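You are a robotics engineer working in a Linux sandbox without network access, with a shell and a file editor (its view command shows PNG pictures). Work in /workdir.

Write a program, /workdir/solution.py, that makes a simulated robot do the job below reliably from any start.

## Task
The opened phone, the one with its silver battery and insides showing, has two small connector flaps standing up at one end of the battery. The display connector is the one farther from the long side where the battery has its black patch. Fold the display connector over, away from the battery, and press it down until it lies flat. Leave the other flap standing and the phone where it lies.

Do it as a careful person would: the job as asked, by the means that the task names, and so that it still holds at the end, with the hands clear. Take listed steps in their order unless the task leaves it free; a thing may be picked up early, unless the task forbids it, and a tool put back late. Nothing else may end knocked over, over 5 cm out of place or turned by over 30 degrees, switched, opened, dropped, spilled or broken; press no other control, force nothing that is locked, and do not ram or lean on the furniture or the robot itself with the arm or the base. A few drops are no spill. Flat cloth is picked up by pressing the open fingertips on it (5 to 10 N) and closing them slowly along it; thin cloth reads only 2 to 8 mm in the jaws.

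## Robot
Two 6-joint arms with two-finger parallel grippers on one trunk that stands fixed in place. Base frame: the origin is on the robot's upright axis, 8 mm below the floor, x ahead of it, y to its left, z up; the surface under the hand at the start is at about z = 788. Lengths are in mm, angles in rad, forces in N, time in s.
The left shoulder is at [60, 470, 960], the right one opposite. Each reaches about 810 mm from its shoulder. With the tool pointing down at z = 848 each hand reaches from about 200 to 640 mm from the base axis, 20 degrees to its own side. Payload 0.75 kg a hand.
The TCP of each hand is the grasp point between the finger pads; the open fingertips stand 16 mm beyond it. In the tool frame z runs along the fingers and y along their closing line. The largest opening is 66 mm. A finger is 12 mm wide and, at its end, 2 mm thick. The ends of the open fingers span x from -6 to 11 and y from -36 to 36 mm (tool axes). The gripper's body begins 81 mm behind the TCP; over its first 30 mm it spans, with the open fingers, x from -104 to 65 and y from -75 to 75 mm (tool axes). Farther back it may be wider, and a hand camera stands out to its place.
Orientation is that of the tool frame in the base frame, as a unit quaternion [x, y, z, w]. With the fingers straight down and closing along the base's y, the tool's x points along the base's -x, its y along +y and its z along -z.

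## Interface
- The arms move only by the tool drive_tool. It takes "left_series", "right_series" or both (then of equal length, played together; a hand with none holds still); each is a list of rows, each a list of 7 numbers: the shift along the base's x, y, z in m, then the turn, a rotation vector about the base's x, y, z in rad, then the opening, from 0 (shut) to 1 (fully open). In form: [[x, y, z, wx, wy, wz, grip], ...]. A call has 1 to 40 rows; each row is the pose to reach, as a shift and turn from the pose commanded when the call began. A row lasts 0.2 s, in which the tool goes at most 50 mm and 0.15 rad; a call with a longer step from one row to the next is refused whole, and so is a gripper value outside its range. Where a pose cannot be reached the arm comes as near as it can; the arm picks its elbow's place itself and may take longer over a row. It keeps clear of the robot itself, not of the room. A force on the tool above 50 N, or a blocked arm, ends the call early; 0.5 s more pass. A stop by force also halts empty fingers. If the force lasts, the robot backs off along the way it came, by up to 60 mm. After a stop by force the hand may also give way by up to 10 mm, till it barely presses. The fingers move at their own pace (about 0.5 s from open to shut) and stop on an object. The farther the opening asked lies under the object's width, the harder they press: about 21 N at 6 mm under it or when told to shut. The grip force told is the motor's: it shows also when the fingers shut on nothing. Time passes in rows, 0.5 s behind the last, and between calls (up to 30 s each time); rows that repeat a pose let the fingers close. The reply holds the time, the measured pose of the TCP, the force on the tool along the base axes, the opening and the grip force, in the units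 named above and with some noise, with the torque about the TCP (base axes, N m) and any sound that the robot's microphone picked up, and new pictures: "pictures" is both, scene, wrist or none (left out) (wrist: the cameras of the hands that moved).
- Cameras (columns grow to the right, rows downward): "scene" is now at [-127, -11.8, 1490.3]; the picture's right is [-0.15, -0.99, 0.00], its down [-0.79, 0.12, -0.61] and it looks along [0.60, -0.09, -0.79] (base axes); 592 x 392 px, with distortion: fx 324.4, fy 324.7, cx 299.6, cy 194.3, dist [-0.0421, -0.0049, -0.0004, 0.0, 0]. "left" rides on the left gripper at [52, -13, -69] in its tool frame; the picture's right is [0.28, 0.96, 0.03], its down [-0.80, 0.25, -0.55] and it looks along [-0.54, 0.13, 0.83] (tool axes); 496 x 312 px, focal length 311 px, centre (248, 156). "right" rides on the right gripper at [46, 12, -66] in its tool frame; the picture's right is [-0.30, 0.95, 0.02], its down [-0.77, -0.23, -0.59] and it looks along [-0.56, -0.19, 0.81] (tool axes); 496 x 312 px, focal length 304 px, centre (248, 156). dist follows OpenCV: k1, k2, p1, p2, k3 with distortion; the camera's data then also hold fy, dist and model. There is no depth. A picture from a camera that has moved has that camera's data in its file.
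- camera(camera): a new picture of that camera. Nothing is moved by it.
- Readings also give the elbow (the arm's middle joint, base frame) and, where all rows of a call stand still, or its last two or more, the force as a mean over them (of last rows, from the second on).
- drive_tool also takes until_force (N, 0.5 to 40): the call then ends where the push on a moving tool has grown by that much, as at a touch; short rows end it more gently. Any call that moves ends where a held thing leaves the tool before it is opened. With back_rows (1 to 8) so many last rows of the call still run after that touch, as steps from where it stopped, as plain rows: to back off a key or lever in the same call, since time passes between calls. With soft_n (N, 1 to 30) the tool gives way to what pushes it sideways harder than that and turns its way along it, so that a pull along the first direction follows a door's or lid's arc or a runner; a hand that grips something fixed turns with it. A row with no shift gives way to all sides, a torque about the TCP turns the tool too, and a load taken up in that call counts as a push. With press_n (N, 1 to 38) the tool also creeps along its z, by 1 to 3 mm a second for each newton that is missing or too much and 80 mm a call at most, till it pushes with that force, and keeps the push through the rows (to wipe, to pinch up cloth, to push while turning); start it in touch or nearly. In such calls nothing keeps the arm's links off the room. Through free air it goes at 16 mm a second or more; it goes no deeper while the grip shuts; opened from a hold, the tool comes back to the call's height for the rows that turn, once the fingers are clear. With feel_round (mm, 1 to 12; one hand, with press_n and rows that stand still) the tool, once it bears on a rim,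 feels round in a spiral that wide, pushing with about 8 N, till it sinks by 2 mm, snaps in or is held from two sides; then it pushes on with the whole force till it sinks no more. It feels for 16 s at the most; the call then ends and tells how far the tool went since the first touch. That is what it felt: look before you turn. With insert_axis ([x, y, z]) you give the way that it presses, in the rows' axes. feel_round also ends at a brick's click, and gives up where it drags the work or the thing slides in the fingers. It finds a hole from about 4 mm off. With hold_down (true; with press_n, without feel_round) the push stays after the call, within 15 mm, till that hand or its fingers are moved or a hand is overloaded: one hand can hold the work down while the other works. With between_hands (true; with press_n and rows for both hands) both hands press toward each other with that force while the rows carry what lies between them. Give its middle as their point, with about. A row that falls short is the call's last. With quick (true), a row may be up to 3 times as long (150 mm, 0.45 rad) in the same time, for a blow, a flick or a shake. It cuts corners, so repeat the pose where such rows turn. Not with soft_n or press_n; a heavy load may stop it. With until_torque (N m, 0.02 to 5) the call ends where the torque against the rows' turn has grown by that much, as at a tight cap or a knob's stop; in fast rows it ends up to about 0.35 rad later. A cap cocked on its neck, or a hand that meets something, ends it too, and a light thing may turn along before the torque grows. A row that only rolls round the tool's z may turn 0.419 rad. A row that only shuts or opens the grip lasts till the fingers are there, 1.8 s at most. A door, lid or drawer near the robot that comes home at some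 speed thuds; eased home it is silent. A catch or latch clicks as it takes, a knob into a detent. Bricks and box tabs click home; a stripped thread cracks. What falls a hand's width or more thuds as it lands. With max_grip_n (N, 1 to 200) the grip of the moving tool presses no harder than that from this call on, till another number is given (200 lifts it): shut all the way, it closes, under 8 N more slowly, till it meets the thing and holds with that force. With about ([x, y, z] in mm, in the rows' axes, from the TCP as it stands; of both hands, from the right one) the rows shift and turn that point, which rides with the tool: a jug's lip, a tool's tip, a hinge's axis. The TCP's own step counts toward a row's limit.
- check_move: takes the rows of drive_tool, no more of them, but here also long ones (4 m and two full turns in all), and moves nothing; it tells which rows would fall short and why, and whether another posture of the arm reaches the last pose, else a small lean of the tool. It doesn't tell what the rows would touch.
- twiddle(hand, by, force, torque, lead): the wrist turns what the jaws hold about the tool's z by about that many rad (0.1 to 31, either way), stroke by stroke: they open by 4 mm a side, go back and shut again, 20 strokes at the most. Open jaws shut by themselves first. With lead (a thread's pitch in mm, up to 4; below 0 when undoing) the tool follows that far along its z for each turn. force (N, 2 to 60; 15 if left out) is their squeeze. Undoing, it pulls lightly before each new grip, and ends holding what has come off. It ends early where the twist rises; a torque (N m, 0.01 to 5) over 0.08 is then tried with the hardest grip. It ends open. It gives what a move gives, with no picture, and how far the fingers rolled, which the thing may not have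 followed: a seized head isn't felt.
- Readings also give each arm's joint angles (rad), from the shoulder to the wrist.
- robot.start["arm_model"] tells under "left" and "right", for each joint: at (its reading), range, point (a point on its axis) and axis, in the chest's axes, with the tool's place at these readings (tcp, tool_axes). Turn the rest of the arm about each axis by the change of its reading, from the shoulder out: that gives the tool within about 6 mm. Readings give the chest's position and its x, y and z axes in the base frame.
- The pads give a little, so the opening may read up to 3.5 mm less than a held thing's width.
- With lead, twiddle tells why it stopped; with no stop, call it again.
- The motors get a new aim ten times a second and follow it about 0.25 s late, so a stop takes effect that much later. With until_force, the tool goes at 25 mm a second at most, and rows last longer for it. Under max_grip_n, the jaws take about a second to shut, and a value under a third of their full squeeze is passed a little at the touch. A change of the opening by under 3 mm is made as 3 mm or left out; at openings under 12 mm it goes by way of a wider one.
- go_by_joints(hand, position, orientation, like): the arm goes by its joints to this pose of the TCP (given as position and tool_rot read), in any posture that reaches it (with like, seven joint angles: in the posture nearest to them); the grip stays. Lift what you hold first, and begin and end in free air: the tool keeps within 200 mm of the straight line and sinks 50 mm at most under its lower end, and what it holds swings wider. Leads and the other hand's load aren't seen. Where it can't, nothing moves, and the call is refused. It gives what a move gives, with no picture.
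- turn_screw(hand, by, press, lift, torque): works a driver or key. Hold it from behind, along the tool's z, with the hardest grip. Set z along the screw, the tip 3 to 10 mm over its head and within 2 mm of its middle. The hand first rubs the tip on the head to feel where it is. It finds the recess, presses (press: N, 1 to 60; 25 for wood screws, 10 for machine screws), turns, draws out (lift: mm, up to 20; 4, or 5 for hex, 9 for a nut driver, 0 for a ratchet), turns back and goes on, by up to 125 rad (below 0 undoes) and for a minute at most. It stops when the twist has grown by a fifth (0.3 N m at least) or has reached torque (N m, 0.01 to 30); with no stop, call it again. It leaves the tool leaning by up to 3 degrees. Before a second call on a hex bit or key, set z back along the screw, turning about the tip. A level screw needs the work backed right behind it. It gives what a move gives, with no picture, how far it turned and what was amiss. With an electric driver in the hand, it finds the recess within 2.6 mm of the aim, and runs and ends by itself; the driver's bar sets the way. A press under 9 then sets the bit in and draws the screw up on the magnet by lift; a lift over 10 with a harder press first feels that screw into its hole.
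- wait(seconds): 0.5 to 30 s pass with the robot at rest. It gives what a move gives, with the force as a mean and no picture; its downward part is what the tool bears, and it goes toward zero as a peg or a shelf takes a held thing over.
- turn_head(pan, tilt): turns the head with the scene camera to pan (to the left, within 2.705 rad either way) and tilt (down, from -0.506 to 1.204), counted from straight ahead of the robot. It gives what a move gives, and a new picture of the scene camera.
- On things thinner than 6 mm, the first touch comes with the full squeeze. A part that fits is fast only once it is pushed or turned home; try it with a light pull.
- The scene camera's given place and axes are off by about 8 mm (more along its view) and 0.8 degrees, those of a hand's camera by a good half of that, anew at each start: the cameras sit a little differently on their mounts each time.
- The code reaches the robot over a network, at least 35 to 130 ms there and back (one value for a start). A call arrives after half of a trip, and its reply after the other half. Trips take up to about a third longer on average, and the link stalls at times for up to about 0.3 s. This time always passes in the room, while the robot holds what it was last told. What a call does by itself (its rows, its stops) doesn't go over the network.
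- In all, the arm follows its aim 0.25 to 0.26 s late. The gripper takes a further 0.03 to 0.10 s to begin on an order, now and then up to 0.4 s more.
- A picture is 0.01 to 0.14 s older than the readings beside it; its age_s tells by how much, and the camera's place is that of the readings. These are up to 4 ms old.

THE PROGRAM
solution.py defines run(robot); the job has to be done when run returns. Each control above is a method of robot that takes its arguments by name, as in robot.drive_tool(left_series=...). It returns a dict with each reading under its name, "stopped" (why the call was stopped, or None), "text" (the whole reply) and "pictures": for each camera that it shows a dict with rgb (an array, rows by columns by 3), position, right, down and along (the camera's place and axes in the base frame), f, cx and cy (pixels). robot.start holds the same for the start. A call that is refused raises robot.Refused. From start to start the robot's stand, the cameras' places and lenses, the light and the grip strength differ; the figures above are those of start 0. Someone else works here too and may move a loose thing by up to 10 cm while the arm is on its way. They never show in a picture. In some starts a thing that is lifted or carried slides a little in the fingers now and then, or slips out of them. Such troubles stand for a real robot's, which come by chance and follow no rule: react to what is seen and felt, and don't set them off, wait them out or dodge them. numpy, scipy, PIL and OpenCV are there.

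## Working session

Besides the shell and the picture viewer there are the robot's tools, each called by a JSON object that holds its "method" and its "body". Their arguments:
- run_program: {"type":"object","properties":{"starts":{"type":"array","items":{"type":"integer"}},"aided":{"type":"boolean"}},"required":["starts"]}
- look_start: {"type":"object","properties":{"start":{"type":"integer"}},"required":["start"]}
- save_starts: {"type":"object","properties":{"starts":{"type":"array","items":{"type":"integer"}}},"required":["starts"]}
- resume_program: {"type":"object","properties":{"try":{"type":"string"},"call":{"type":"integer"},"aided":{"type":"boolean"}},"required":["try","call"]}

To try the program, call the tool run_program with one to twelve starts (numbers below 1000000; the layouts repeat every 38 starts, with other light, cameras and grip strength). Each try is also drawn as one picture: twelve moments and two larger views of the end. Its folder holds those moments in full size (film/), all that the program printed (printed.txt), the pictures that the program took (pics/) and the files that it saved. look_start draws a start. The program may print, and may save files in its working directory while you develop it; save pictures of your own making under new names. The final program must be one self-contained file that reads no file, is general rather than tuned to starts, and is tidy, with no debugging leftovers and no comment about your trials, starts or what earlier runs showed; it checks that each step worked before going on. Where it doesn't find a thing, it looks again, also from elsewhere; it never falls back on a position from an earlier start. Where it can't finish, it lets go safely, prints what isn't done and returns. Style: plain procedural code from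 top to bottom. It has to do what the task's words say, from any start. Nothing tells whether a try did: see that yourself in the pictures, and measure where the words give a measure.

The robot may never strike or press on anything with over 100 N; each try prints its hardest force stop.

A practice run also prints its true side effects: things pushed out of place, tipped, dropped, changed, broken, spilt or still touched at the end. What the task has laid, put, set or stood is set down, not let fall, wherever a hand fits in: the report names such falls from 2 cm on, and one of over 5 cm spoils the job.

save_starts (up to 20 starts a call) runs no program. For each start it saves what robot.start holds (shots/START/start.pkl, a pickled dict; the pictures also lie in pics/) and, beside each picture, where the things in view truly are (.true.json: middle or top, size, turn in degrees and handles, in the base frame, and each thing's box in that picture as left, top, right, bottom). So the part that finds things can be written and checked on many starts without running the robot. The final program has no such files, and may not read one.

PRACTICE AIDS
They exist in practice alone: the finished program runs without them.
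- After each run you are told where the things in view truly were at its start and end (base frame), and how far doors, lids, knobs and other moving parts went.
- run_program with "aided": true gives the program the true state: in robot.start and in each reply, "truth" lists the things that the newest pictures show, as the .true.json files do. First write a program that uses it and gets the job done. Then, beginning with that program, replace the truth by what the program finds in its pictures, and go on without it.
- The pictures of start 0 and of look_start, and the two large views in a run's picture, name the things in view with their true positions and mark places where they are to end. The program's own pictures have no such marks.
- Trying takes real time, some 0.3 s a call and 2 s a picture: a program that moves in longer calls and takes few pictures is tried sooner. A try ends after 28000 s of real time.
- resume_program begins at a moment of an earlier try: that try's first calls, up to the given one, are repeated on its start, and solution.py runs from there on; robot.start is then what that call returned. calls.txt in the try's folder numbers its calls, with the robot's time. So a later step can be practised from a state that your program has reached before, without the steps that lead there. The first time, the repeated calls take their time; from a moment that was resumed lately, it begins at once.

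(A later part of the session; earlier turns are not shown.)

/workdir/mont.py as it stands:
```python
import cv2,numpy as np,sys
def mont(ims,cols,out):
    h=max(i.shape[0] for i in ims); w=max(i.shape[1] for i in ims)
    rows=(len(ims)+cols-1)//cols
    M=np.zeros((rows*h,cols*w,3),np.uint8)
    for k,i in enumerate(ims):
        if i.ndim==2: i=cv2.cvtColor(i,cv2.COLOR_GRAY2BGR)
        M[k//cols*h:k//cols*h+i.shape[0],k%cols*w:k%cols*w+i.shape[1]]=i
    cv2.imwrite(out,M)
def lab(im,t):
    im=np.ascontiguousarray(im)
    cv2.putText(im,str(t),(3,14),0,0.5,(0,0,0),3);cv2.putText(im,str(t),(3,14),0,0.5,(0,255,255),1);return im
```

View /workdir/v/a.png

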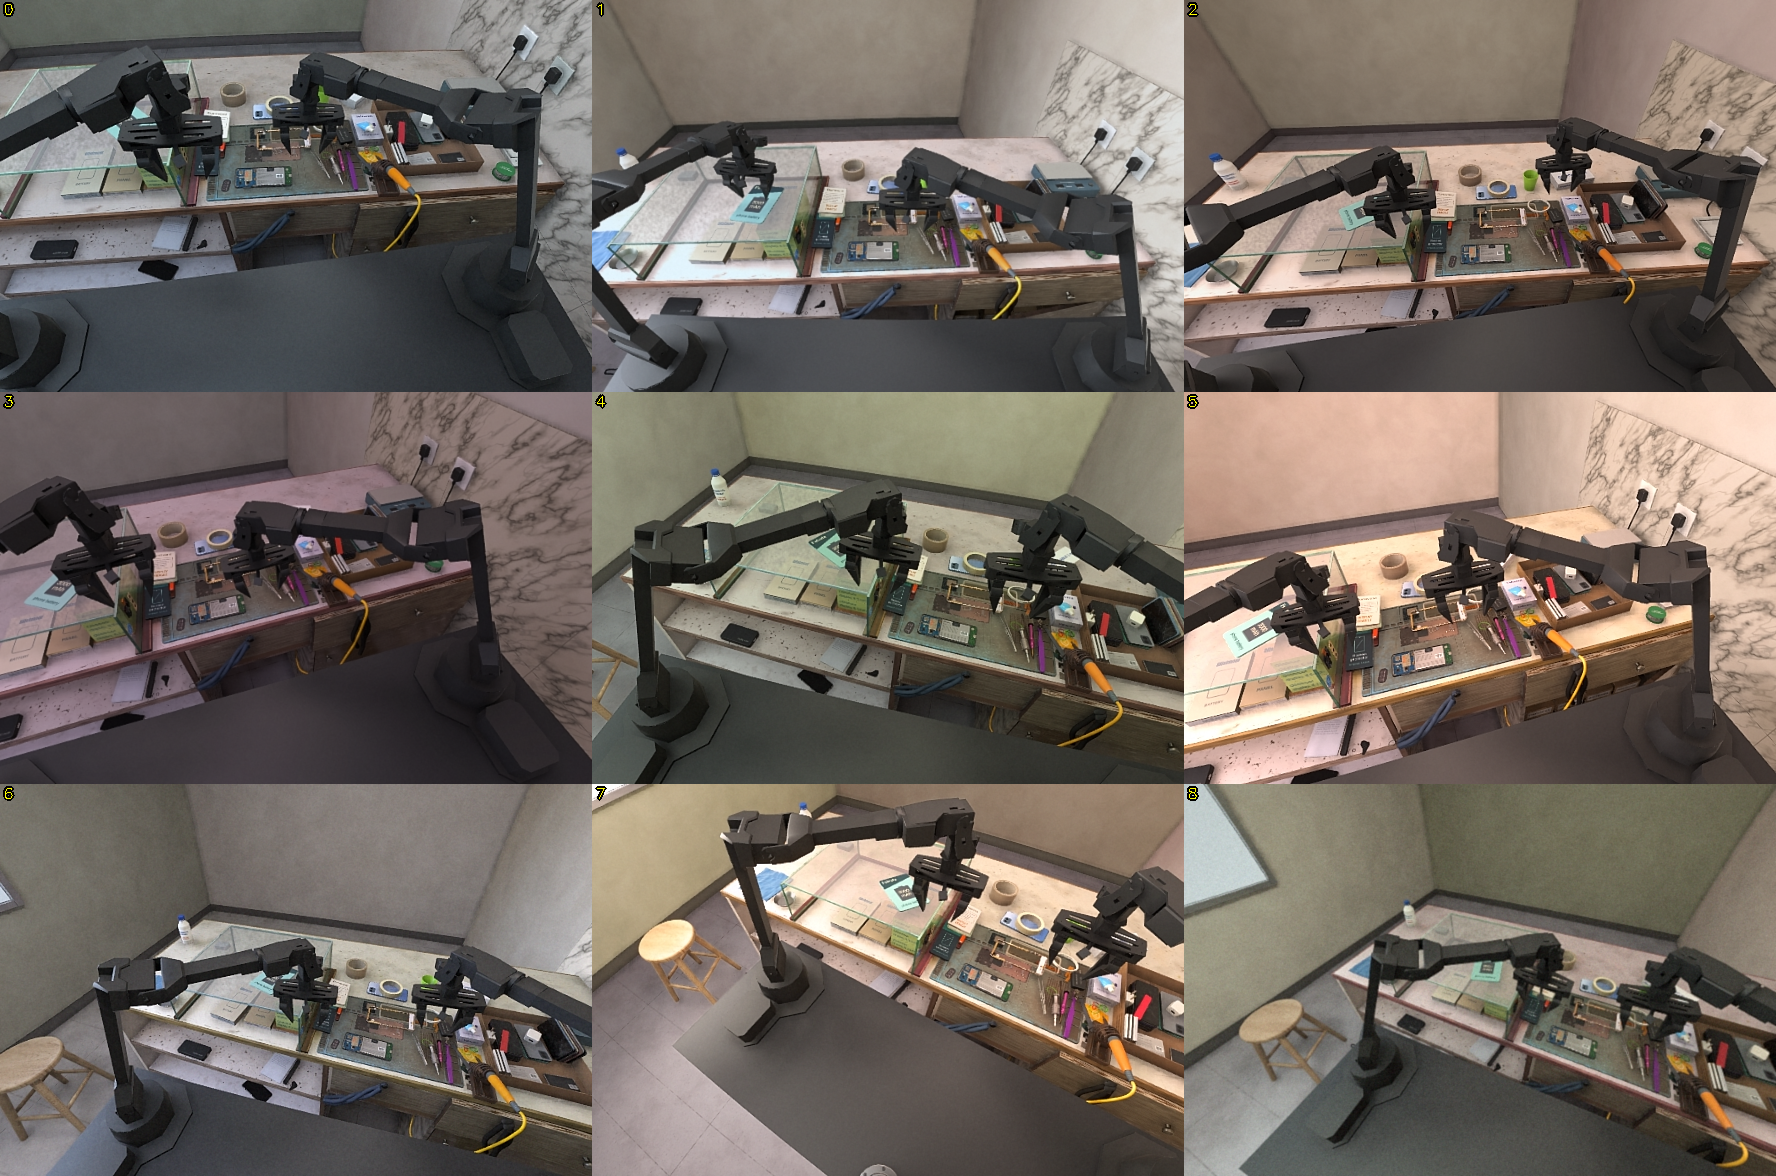

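View /workdir/v/b.png

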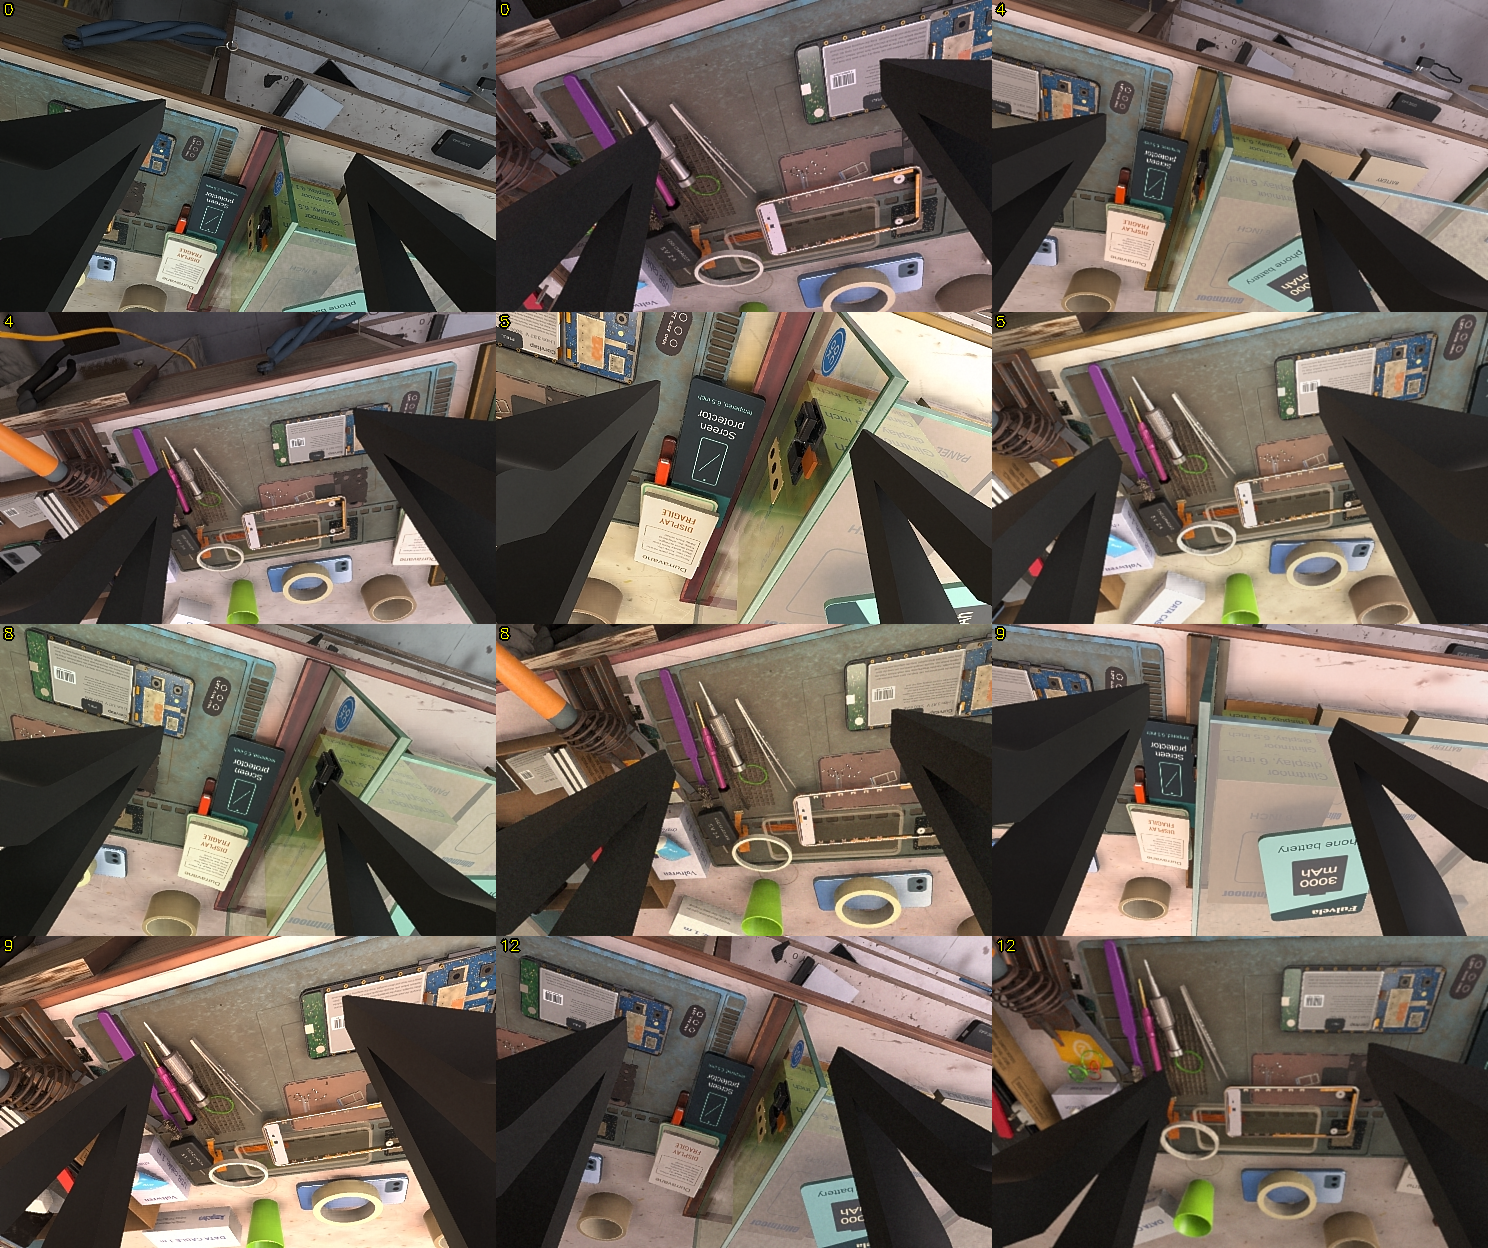

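```bash
cd /workdir; cat > solution.py <<'E'
import numpy as np, pickle
from scipy.spatial.transform import Rotation as R
LOG=[]
DOWN=R.from_quat([0,1,0,0])
class A: pass
def run(robot):
    s=robot.start
    T={t['name']:t for t in s['truth']}
    piv=np.array(T['display connector']['pivot'])
    cur=[np.array(s['right_position']),R.from_quat(s['right_tool_rot'])]
    def go(p,rot,grip=0,pics='wrist',step=25,hold=2,**k):
        d=np.array(p)-cur[0]; w=(rot*cur[1].inv()).as_rotvec()
        n=int(max(1,np.ceil(np.linalg.norm(d)/step),np.ceil(np.linalg.norm(w)/0.1)))
        rows=[list(d/1000*min(1,i/n))+list(w*min(1,i/n))+[grip] for i in range(1,n+1+hold)]
        r=robot.drive_tool(right_series=rows,pictures=pics,**k)
        cur[0]=np.array(p,float);cur[1]=rot
        print('cmd',np.round(p,1),'got',r['right_position'],np.degrees((R.from_quat(r['right_tool_rot'])*rot.inv()).as_rotvec()).round(1),r['right_contact_force'],r['right_finger_gap'],r['stopped'],r['right_joint angles'])
        LOG.append(r)
        return r
    r=go(piv+[0,-20,120],DOWN,1,'both')
    print(r['text'])
    go(piv+[0,-20,70],DOWN,1)
    go(piv+[0,0,45],DOWN,1)
    go(piv+[-20,0,35],DOWN,1)
    go(piv+[20,0,70],DOWN,0,hold=5)
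    go(piv+[10,0,45],DOWN,0)
    go(piv+[0,-15,40],DOWN,0,'both')
    for a in (45,90,-45,-90):
        rot=R.from_euler('z',a,degrees=True)*DOWN
        go(piv+[0,-20,80],rot,1)
        go(piv+[0,0,45],rot,1)
        go(piv+[0,-15,42],rot,0,'both',hold=5)
        go(piv+[0,-20,80],rot,0)
    pickle.dump(LOG,open('log.pkl','wb'))
E
```

```text
(no output)
```

{"method": "run_program", "body": {"starts": [0], "aided": true}}

```text
start 0: the program ran to its end; ended at 42 s after 23 calls; force stops 0; side effects: none; picture: runs/003_start0/film.png
truly, at the start (base frame, mm): display connector middle [467.0, 12.0, 802.0], turned to 96.0 degrees (shut 0.0, open 100.0); phone battery middle [471.0, -29.0, 796.0], turned -95.0 degrees; steel tweezers middle [499.0, -176.0, 795.0], turned 13.0 degrees; steel tweezers leg middle [500.0, -182.0, 795.0], turned to -0.0 degrees (shut 0.0, open 5.0); grey precision screwdriver middle [460.0, -220.0, 799.0], turned -174.0 degrees; opened phone middle [473.0, -9.0, 794.0], turned -95.0 degrees; phone power key middle [437.0, 13.0, 795.0], slid to -0.0 (shut 0.0, open 1.0); grey screwdriver swivel cap middle [513.0, -215.0, 800.0], turned to 0.0 degrees (shut 0.0, open 360.0); pink precision screwdriver middle [484.0, -241.0, 798.0], turned 176.0 degrees; phone volume key middle [439.0, 40.0, 795.0], slid to -0.0 (shut 0.0, open 1.0); silicone repair mat middle [549.0, -81.0, 790.0], turned -93.0 degrees; rubber band middle [533.0, -205.0, 792.0]; metal spudger middle [507.0, -234.0, 792.0], turned -175.0 degrees; main board middle [478.0, 40.0, 795.0], turned -93.0 degrees; cleaning toothbrush middle [474.0, -265.0, 800.0], turned -5.0 degrees; sim tray middle [568.0, -60.0, 793.0], turned -78.0 degrees
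truly, at the end (base frame, mm): phone battery middle [471.0, -29.0, 796.0], turned -95.0 degrees; opened phone middle [473.0, -9.0, 794.0], turned -95.0 degrees; main board middle [478.0, 40.0, 795.0], turned -93.0 degrees; silicone repair mat middle [549.0, -81.0, 790.0], turned -93.0 degrees; pry card middle [459.0, 97.0, 791.0], turned -13.0 degrees; phone back cover middle [570.0, -48.0, 792.0], turned -95.0 degrees; steel tweezers middle [499.0, -176.0, 795.0], turned 13.0 degrees; board cover middle [569.0, -2.0, 793.0], turned -94.0 degrees; steel tweezers leg middle [500.0, -182.0, 795.0], turned to -0.0 degrees (shut 0.0, open 5.0); grey precision screwdriver middle [460.0, -220.0, 799.0], turned -174.0 degrees; patterned lanyard middle [354.0, 13.0, 675.0]; phone middle frame middle [608.0, -84.0, 805.0], turned -95.0 degrees; patterned lanyard middle [351.0, 18.0, 675.0]; patterned lanyard middle [350.0, 17.0, 670.0]; pink precision screwdriver middle [484.0, -241.0, 798.0], turned 176.0 degrees; metal spudger middle [507.0, -234.0, 792.0], turned -175.0 degrees
truly, parts that move: display connector turns from 0 (shut) to 100 (open) degrees: 96 at the start, 96 to 96 on the way, 96 at the end; steel tweezers leg turns from 0 (shut) to 5 (open) degrees: -0 at the start, -0 to -0 on the way, -0 at the end; phone power key slides from 0 (shut) to 1 (open) mm: -0 at the start, -0 to -0 on the way, -0 at the end; grey screwdriver swivel cap turns from 0 (shut) to 360 (open) degrees: 0 at the start, 0 to 0 on the way, 0 at the end; phone volume key slides from 0 (shut) to 1 (open) mm: -0 at the start, -0 to -0 on the way, -0 at the end; battery connector turns from 0 (shut) to 100 (open) degrees: 96 at the start, 96 to 96 on the way, 96 at the end; middle drawer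 slides from 0 (shut) to 300 (open) mm: 0 at the start, 0 to 0 on the way, 0 at the end
 -27.1, 815.4] [-2.3  1.8  0.3] [0.8, -0.6, -7.0] 0.0 None [0.867, 1.086, 0.0, 0.593, -0.002, 1.513, 0.862]
cmd [467.  -3. 836.] got [427.0, -37.9, 816.3] [-1.7  1.1  0.3] [22.4, 26.2, -3.3] 0.0 None [0.867, 0.97, 0.0, 0.817, -0.002, 1.391, 0.862]
cmd [467.  -8. 876.] got [427.4, -42.9, 854.0] [-1.6  2.3  0.1] [-3.2, -4.2, -7.3] 66.0 None [0.857, 0.927, 0.0, 0.773, 0.012, 1.491, 0.068]
cmd [467.  12. 841.] got [430.9, -22.3, 842.8] [-0.1  0.9  0.3] [-19.7, -24.8, 0.7] 66.0 None [0.874, 1.004, 0.0, 0.661, 0.012, 1.489, 0.082]
cmd [467.  -3. 838.] got [425.8, -37.8, 817.5] [-1.2  2.1  0.2] [22.6, 27.6, -4.9] 0.0 None [0.864, 0.969, 0.0, 0.817, 0.014, 1.396, 0.072]
cmd [467.  -8. 876.] got [426.3, -42.9, 852.1] [-1.6  2.4  0.2] [-0.6, 0.0, -8.3] 0.0 None [0.857, 0.923, 0.0, 0.787, 0.014, 1.478, 0.065]
cmd [467.  -8. 876.] got [428.0, -42.7, 860.3] [-1.4  2.7 -0.2] [4.7, 5.8, -3.8] 66.0 None [0.853, 0.925, 0.0, 0.757, 0.017, 1.508, -0.717]
cmd [467.  12. 841.] got [430.1, -23.2, 842.9] [-0.2  1.6  0.2] [-20.1, -24.4, 0.5] 66.0 None [0.873, 1.009, 0.0, 0.653, 0.017, 1.503, -0.702]
cmd [467.  -3. 838.] got [427.1, -38.9, 818.8] [-1.5  2.9  0.1] [22.6, 26.7, -3.3] 0.0 None [0.859, 0.984, 0.0, 0.784, 0.021, 1.428, -0.717]
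cmd [467.  -8. 876.] got [426.5, -43.3, 852.4] [-2.   3.3  0.1] [-1.9, -2.3, -9.4] 0.0 None [0.853, 0.941, 0.0, 0.756, 0.021, 1.51, -0.719]
cmd [467.  -8. 876.] got [429.2, -43.4, 855.8] [-2.3  0.7  0.3] [2.5, 2.6, -6.8] 65.8 None [0.862, 0.918, 0.0, 0.785, -0.016, 1.477, 1.644]
cmd [467.  12. 841.] got [430.1, -22.8, 843.3] [-1.  -0.4  0.2] [-18.4, -23.9, 0.4] 65.8 None [0.885, 0.991, 0.0, 0.684, -0.016, 1.475, 1.667]
cmd [467.  -3. 838.] got [426.6, -38.9, 818.4] [-2.6  1.1  0.2] [21.9, 26.9, -3.7] 0.0 None [0.871, 0.974, 0.0, 0.803, -0.016, 1.41, 1.656]
cmd [467.  -8. 876.] got [427.5, -43.5, 853.4] [-2.7  1.2  0.2] [4.7, 6.1, -7.2] 0.0 None [0.866, 0.927, 0.0, 0.777, -0.016, 1.489, 1.648]
cmd [467.  -8. 876.] got [428.6, -43.4, 858.5] [-2.9  1.   0.3] [2.4, 1.4, -4.9] 66.0 None [0.866, 0.925, 0.0, 0.761, -0.019, 1.503, 2.433]
cmd [467.  12. 841.] got [431.3, -22.6, 843.2] [-1.6 -0.2  0.2] [-20.9, -26.4, -0.7] 66.0 None [0.885, 1.014, 0.0, 0.639, -0.019, 1.506, 2.452]
cmd [467.  -3. 838.] got [426.9, -39.4, 818.1] [-3.2  1.2  0.2] [-0.1, 1.4, -6.6] 0.0 None [0.873, 0.984, 0.0, 0.785, -0.019, 1.429, 2.443]
cmd [467.  -8. 876.] got [426.1, -43.9, 851.8] [-3.6  1.5  0.2] [-0.3, 0.6, -8.6] 0.0 None [0.869, 0.939, 0.0, 0.759, -0.019, 1.508, 2.438]
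```

```bash
cd /workdir; head -c 5000 runs/003_start0/printed.txt; ls runs/003_start0 runs/003_start0/pics | head -40; cat runs/003_start0/calls.txt | head -8 | cut -c1-300; python3 -c "
import pickle
L=pickle.load(open('runs/003_start0/log.pkl','rb'))
for r in L[:8]: print([ (k,v) for k,v in r.items() if k not in ('pictures','truth','text') and not k.startswith('left') and not k.startswith('chest')])
"
```

```text
cmd [467.  -8. 916.] got [450.1, -37.9, 936.0] [ 0.5 -0.6  0.2] [-6.0, -7.4, 0.8] 66.0 None [0.838, 1.059, 0.0, 0.239, -0.002, 1.833, 0.833]
time: 1.6
left_position: [261.6, 124.3, 1074.8]
left_tool_rot: [0.0, 1.0, 0.004, -0.003]
left_contact_force: [-1.7, 2.9, -2.8]
left_wrist_torque: [-0.01, -0.11, 0.05]
left_finger_gap: 66.0
left_grip_force: 0.2
left_joint angles: [1.042, 0.148, 0.0, 1.333, 0.002, 1.67, 1.04]
left_elbow: [111.9, 381.1, 1247.9]
right_position: [450.1, -37.9, 936.0]
right_tool_rot: [-0.002, 1.0, 0.004, 0.005]
right_contact_force: [-6.0, -7.4, 0.8]
right_wrist_torque: [0.09, -0.3, 0.05]
right_finger_gap: 66.0
right_grip_force: 0.1
right_joint angles: [0.838, 1.059, 0.0, 0.239, -0.002, 1.833, 0.833]
right_elbow: [254.9, -254.0, 1054.9]
right hand out of reach, approached as far as the arm can: row 5 (row 5: the arm is stretched; short by 15.0 mm and 0.0 rad)
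right joints allow a turn about the tool's z of: [2.094, -3.84]
chest position: [0.1, 0.1, 960.0]
chest axes: [[1.0, 0.0, 0.0], [0.0, 1.0, 0.0], [0.0, 0.0, 1.0]]
head pan, tilt: [-0.147, 0.918]
cmd [467.  -8. 866.] got [446.3, -41.5, 862.8] [-1.7  1.3  0.2] [16.8, 18.4, -0.5] 66.0 None [0.838, 0.998, 0.0, 0.606, -0.002, 1.576, 0.833]
cmd [467.  12. 841.] got [448.6, -20.8, 859.1] [ 0.  -0.2  0.2] [-15.2, -17.2, -0.3] 66.0 None [0.859, 1.094, 0.0, 0.429, -0.002, 1.616, 0.853]
cmd [447.  12. 831.] got [423.7, -26.7, 820.7] [-2.5  1.9  0.1] [0.5, 1.0, -7.1] 66.0 None [0.885, 1.026, 0.0, 0.693, -0.002, 1.478, 0.881]
cmd [487.  12. 866.] got [449.8, -18.7, 865.4] [-0.1 -0.1  0.1] [2.1, 2.8, 2.8] 0.0 None [0.859, 1.176, 0.0, 0.243, -0.002, 1.723, 0.857]
cmd [477.  12. 841.] got [436.0, -27.1, 815.4] [-2.3  1.8  0.3] [0.8, -0.6, -7.0] 0.0 None [0.867, 1.086, 0.0, 0.593, -0.002, 1.513, 0.862]
cmd [467.  -3. 836.] got [427.0, -37.9, 816.3] [-1.7  1.1  0.3] [22.4, 26.2, -3.3] 0.0 None [0.867, 0.97, 0.0, 0.817, -0.002, 1.391, 0.862]
cmd [467.  -8. 876.] got [427.4, -42.9, 854.0] [-1.6  2.3  0.1] [-3.2, -4.2, -7.3] 66.0 None [0.857, 0.927, 0.0, 0.773, 0.012, 1.491, 0.068]
cmd [467.  12. 841.] got [430.9, -22.3, 842.8] [-0.1  0.9  0.3] [-19.7, -24.8, 0.7] 66.0 None [0.874, 1.004, 0.0, 0.661, 0.012, 1.489, 0.082]
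cmd [467.  -3. 838.] got [425.8, -37.8, 817.5] [-1.2  2.1  0.2] [22.6, 27.6, -4.9] 0.0 None [0.864, 0.969, 0.0, 0.817, 0.014, 1.396, 0.072]
cmd [467.  -8. 876.] got [426.3, -42.9, 852.1] [-1.6  2.4  0.2] [-0.6, 0.0, -8.3] 0.0 None [0.857, 0.923, 0.0, 0.787, 0.014, 1.478, 0.065]
cmd [467.  -8. 876.] got [428.0, -42.7, 860.3] [-1.4  2.7 -0.2] [4.7, 5.8, -3.8] 66.0 None [0.853, 0.925, 0.0, 0.757, 0.017, 1.508, -0.717]
cmd [467.  12. 841.] got [430.1, -23.2, 842.9] [-0.2  1.6  0.2] [-20.1, -24.4, 0.5] 66.0 None [0.873, 1.009, 0.0, 0.653, 0.017, 1.503, -0.702]
cmd [467.  -3. 838.] got [427.1, -38.9, 818.8] [-1.5  2.9  0.1] [22.6, 26.7, -3.3] 0.0 None [0.859, 0.984, 0.0, 0.784, 0.021, 1.428, -0.717]
cmd [467.  -8. 876.] got [426.5, -43.3, 852.4] [-2.   3.3  0.1] [-1.9, -2.3, -9.4] 0.0 None [0.853, 0.941, 0.0, 0.756, 0.021, 1.51, -0.719]
cmd [467.  -8. 876.] got [429.2, -43.4, 855.8] [-2.3  0.7  0.3] [2.5, 2.6, -6.8] 65.8 None [0.862, 0.918, 0.0, 0.785, -0.016, 1.477, 1.644]
cmd [467.  12. 841.] got [430.1, -22.8, 843.3] [-1.  -0.4  0.2] [-18.4, -23.9, 0.4] 65.8 None [0.885, 0.991, 0.0, 0.684, -0.016, 1.475, 1.667]
cmd [467.  -3. 838.] got [426.6, -38.9, 818.4] [-2.6  1.1  0.2] [21.9, 26.9, -3.7] 0.0 None [0.871, 0.974, 0.0, 0.803, -0.016, 1.41, 1.656]
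cmd [467.  -8. 876.] got [427.5, -43.5, 853.4] [-2.7  1.2  0.2] [4.7, 6.1, -7.2] 0.0 None [0.866, 0.927, 0.0, 0.777, -0.016, 1.489, 1.648]
cmd [467.  -8. 876.] got [428.6, -43.4, 858.5] [-2.9  1.   0.3] [2.4, 1.4, -4.9] 66.0 None [0.866, 0.925, 0.0, 0.761, -0.019, 1.503, 2.433]
cmd [467.  12. 841.] got [431.3, -22.6, 843.2] [-1.6 -0.2  0.2] [-20.9, -26.4, -0.7] 66.0 None [0.885, 1.014, 0.0, 0.639, -0.019, 1.506, 2.452]
cmd [467.  -3. 838.] got [426.9, -39.4, 818.1] [-3.2  1.2  0.2] [-0.1, 1.4, -6.6] 0.0 None [0.873, 0.984, 0.0, 0.785, -0.019, 1.429, 2.443]
cmd [467.  -8. 876.] got [426.1, -43.9, 851.8] [-3.6  1.5  0.2] [-0.3, 0.6, -8.6] 0.0 None [0.869, 0.939, 0.0, 0.759, -0.019, 1.508, 2.438]
runs/003_start0:
calls.txt
film
film.png
log.pkl
pics
printed.txt
solution.py

runs/003_start0/pics:
000_left.json
000_left.png
000_right.json
000_right.png
000_scene.json
000_scene.png
001_right.json
001_right.png
001_scene.json
001_scene.png
002_right.json
002_right.png
003_right.json
003_right.png
004_right.json
004_right.png
005_right.json
005_right.png
007_right.json
007_right.png
008_right.json
008_right.png
008_scene.json
008_scene.png
009_right.json
009_right.png
010_right.json
010_right.png
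011_right.json
011_right.png
1 1.6 s drive_tool
2 3.0 s drive_tool
3 4.4 s drive_tool
4 5.6 s drive_tool
5 7.2 s drive_tool
6 8.6 s drive_tool
7 9.8 s drive_tool
8 12.6 s drive_tool
[('stopped', None), ('time', 1.6), ('right_position', [450.1, -37.9, 936.0]), ('right_tool_rot', [-0.002, 1.0, 0.004, 0.005]), ('right_contact_force', [-6.0, -7.4, 0.8]), ('right_wrist_torque', [0.09, -0.3, 0.05]), ('right_finger_gap', 66.0), ('right_grip_force', 0.1), ('right_joint angles', [0.838, 1.059, 0.0, 0.239, -0.002, 1.833, 0.833]), ('right_elbow', [254.9, -254.0, 1054.9]), ('right hand out of reach, approached as far as the arm can', 'row 5 (row 5: the arm is stretched; short by 15.0 mm and 0.0 rad)'), ("right joints allow a turn about the tool's z of", [2.094, -3.84]), ('head pan, tilt', [-0.147, 0.918])]
[('stopped', None), ('time', 3.0), ('right_position', [446.3, -41.5, 862.8]), ('right_tool_rot', [-0.002, 1.0, -0.015, -0.011]), ('right_contact_force', [16.8, 18.4, -0.5]), ('right_mean force', [20.2, 22.33, -0.82]), ('right_wrist_torque', [-0.34, 0.19, 0.02]), ('right_finger_gap', 66.0), ('right_grip_force', 0.0), ('right_joint angles', [0.838, 0.998, 0.0, 0.606, -0.002, 1.576, 0.833]), ('right_elbow', [250.0, -258.9, 1072.1]), ("right joints allow a turn about the tool's z of", [2.094, -3.84]), ('head pan, tilt', [-0.147, 0.918])]
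[('stopped', None), ('time', 4.4), ('right_position', [448.6, -20.8, 859.1]), ('right_tool_rot', [-0.002, 1.0, 0.0, 0.002]), ('right_contact_force', [-15.2, -17.2, -0.3]), ('right_mean force', [-17.22, -19.93, -1.06]), ('right_wrist_torque', [0.23, -0.3, 0.04]), ('right_finger_gap', 66.0), ('right_grip_force', 0.1), ('right_joint angles', [0.859, 1.094, 0.0, 0.429, -0.002, 1.616, 0.853]), ('right_elbow', [252.0, -248.1, 1044.9]), ("right joints allow a turn about the tool's z of", [2.094, -3.84]), ('head pan, tilt', [-0.147, 0.918])]
[('stopped', None), ('time', 5.6), ('right_position', [423.7, -26.7, 820.7]), ('right_tool_rot', [-0.001, 1.0, -0.022, -0.017]), ('right_contact_force', [0.5, 1.0, -7.1]), ('right_mean force', [15.95, 18.78, -4.58]), ('right_wrist_torque', [-0.34, 0.19, 0.06]), ('right_finger_gap', 66.0), ('right_grip_force', 0.0), ('right_joint angles', [0.885, 1.026, 0.0, 0.693, -0.002, 1.478, 0.881]), ('right_elbow', [242.0, -248.2, 1064.9]), ("right joints allow a turn about the tool's z of", [2.094, -3.84]), ('head pan, tilt', [-0.147, 0.918])]
[('stopped', None), ('time', 7.2), ('right_position', [449.8, -18.7, 865.4]), ('right_tool_rot', [-0.001, 1.0, -0.001, 0.001]), ('right_contact_force', [2.1, 2.8, 2.8]), ('right_wrist_torque', [-0.34, 0.14, -0.08]), ('right_finger_gap', 0.0), ('right_grip_force', 16.6), ('right_joint angles', [0.859, 1.176, 0.0, 0.243, -0.002, 1.723, 0.857]), ('right_elbow', [256.1, -243.0, 1020.0]), ('right hand out of reach, approached as far as the arm can', 'row 2 (row 2: joint 2 at its end (1 is at the shoulder); short by 5.0 mm and 0.0 rad)'), ("right joints allow a turn about the tool's z of", [2.094, -3.84]), ('head pan, tilt', [-0.147, 0.918])]
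[('stopped', None), ('time', 8.6), ('right_position', [436.0, -27.1, 815.4]), ('right_tool_rot', [-0.003, 1.0, -0.02, -0.016]), ('right_contact_force', [0.8, -0.6, -7.0]), ('right_mean force', [12.31, 13.53, -4.92]), ('right_wrist_torque', [-0.34, 0.15, 0.02]), ('right_finger_gap', 0.0), ('right_grip_force', 16.0), ('right_joint angles', [0.867, 1.086, 0.0, 0.593, -0.002, 1.513, 0.862]), ('right_elbow', [249.0, -245.9, 1047.0]), ("right joints allow a turn about the tool's z of", [2.094, -3.84]), ('head pan, tilt', [-0.147, 0.918])]
[('stopped', None), ('time', 9.8), ('right_position', [427.0, -37.9, 816.3]), ('right_tool_rot', [-0.003, 1.0, -0.015, -0.01]), ('right_contact_force', [22.4, 26.2, -3.3]), ('right_mean force', [21.64, 26.05, -3.83]), ('right_wrist_torque', [-0.35, 0.14, -0.02]), ('right_finger_gap', 0.0), ('right_grip_force', 16.6), ('right_joint angles', [0.867, 0.97, 0.0, 0.817, -0.002, 1.391, 0.862]), ('right_elbow', [241.9, -256.1, 1079.9]), ("right joints allow a turn about the tool's z of", [2.094, -3.84]), ('head pan, tilt', [-0.147, 0.918])]
[('stopped', None), ('time', 12.6), ('right_position', [427.4, -42.9, 854.0]), ('right_tool_rot', [-0.383, 0.923, -0.005, -0.024]), ('right_contact_force', [-3.2, -4.2, -7.3]), ('right_mean force', [-2.55, -1.97, -8.2]), ('right_wrist_torque', [0.19, -0.3, -0.02]), ('right_finger_gap', 66.0), ('right_grip_force', 0.0), ('right_joint angles', [0.857, 0.927, 0.0, 0.773, 0.012, 1.491, 0.068]), ('right_elbow', [240.9, -262.1, 1092.1]), ("right joints allow a turn about the tool's z of", [2.967, -2.967]), ('head pan, tilt', [-0.147, 0.918])]
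```

View /workdir/runs/003_start0/film.png

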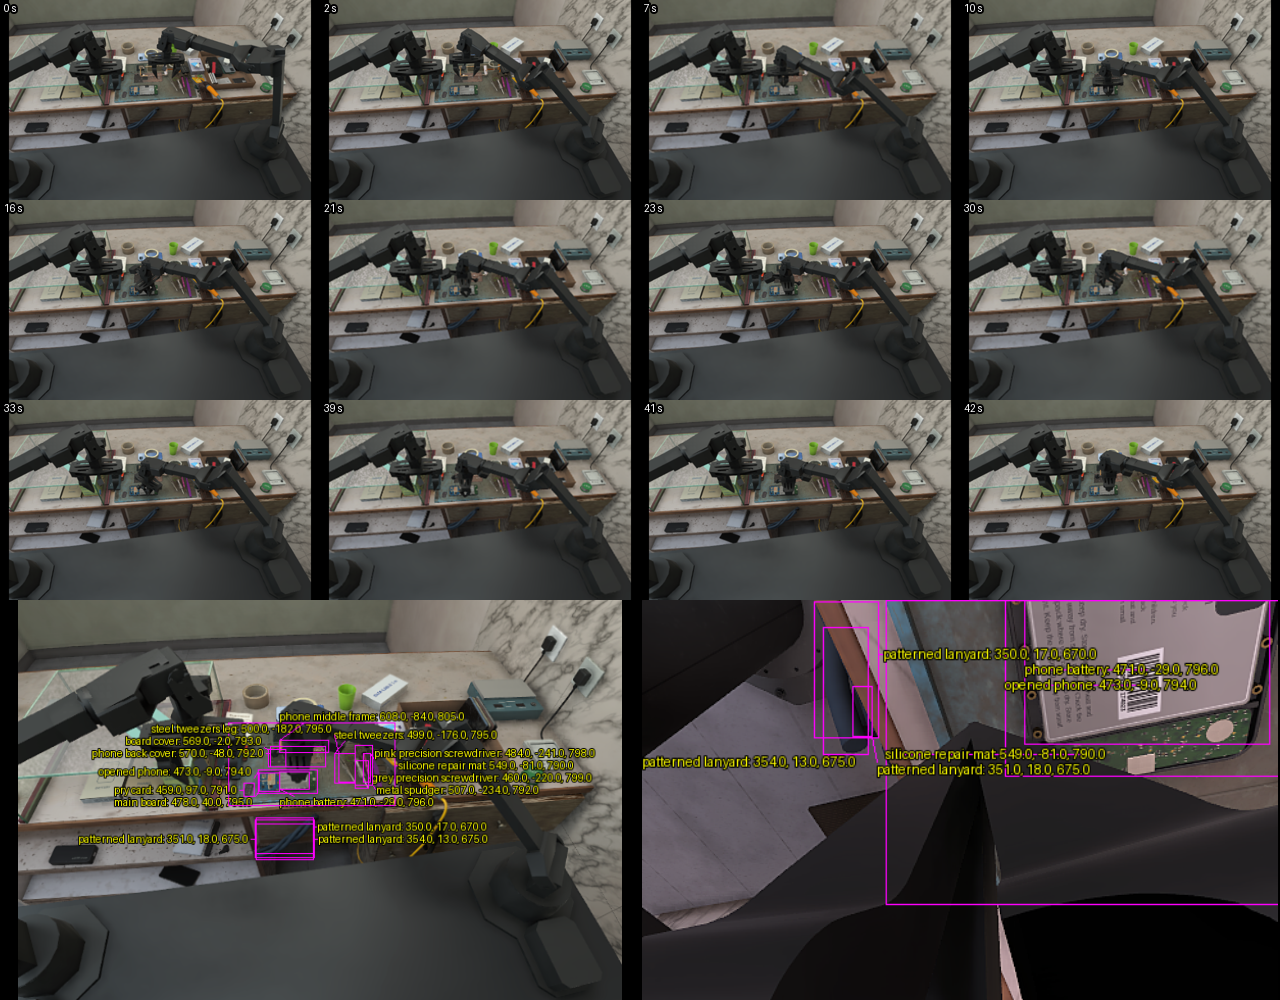

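```bash
cd /workdir; python3 -c "
from mont import *
mont([lab(cv2.resize(cv2.imread(f'runs/003_start0/pics/{k:03d}_right.png'),None,fx=1.6,fy=1.6,interpolation=cv2.INTER_CUBIC),k) for k in (1,2,3,5,9,13)],2,'v/a.png')
"; ls runs/003_start0/pics | tr '\n' ' '
```

```text
000_left.json 000_left.png 000_right.json 000_right.png 000_scene.json 000_scene.png 001_right.json 001_right.png 001_scene.json 001_scene.png 002_right.json 002_right.png 003_right.json 003_right.png 004_right.json 004_right.png 005_right.json 005_right.png 007_right.json 007_right.png 008_right.json 008_right.png 008_scene.json 008_scene.png 009_right.json 009_right.png 010_right.json 010_right.png 011_right.json 011_right.png 011_scene.json 011_scene.png 012_right.json 012_right.png 013_right.json 013_right.png 014_right.json 014_right.png 016_right.json 016_right.png 016_scene.json 016_scene.png 017_right.json 017_right.png 018_right.json 018_right.png 020_right.json 020_right.png 021_right.json 021_right.png 021_scene.json 021_scene.png 022_right.json 022_right.png 023_right.json 023_right.png 024_right.json 024_right.png 026_right.json 026_right.png 026_scene.json 026_scene.png 027_right.json 027_right.png 
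```

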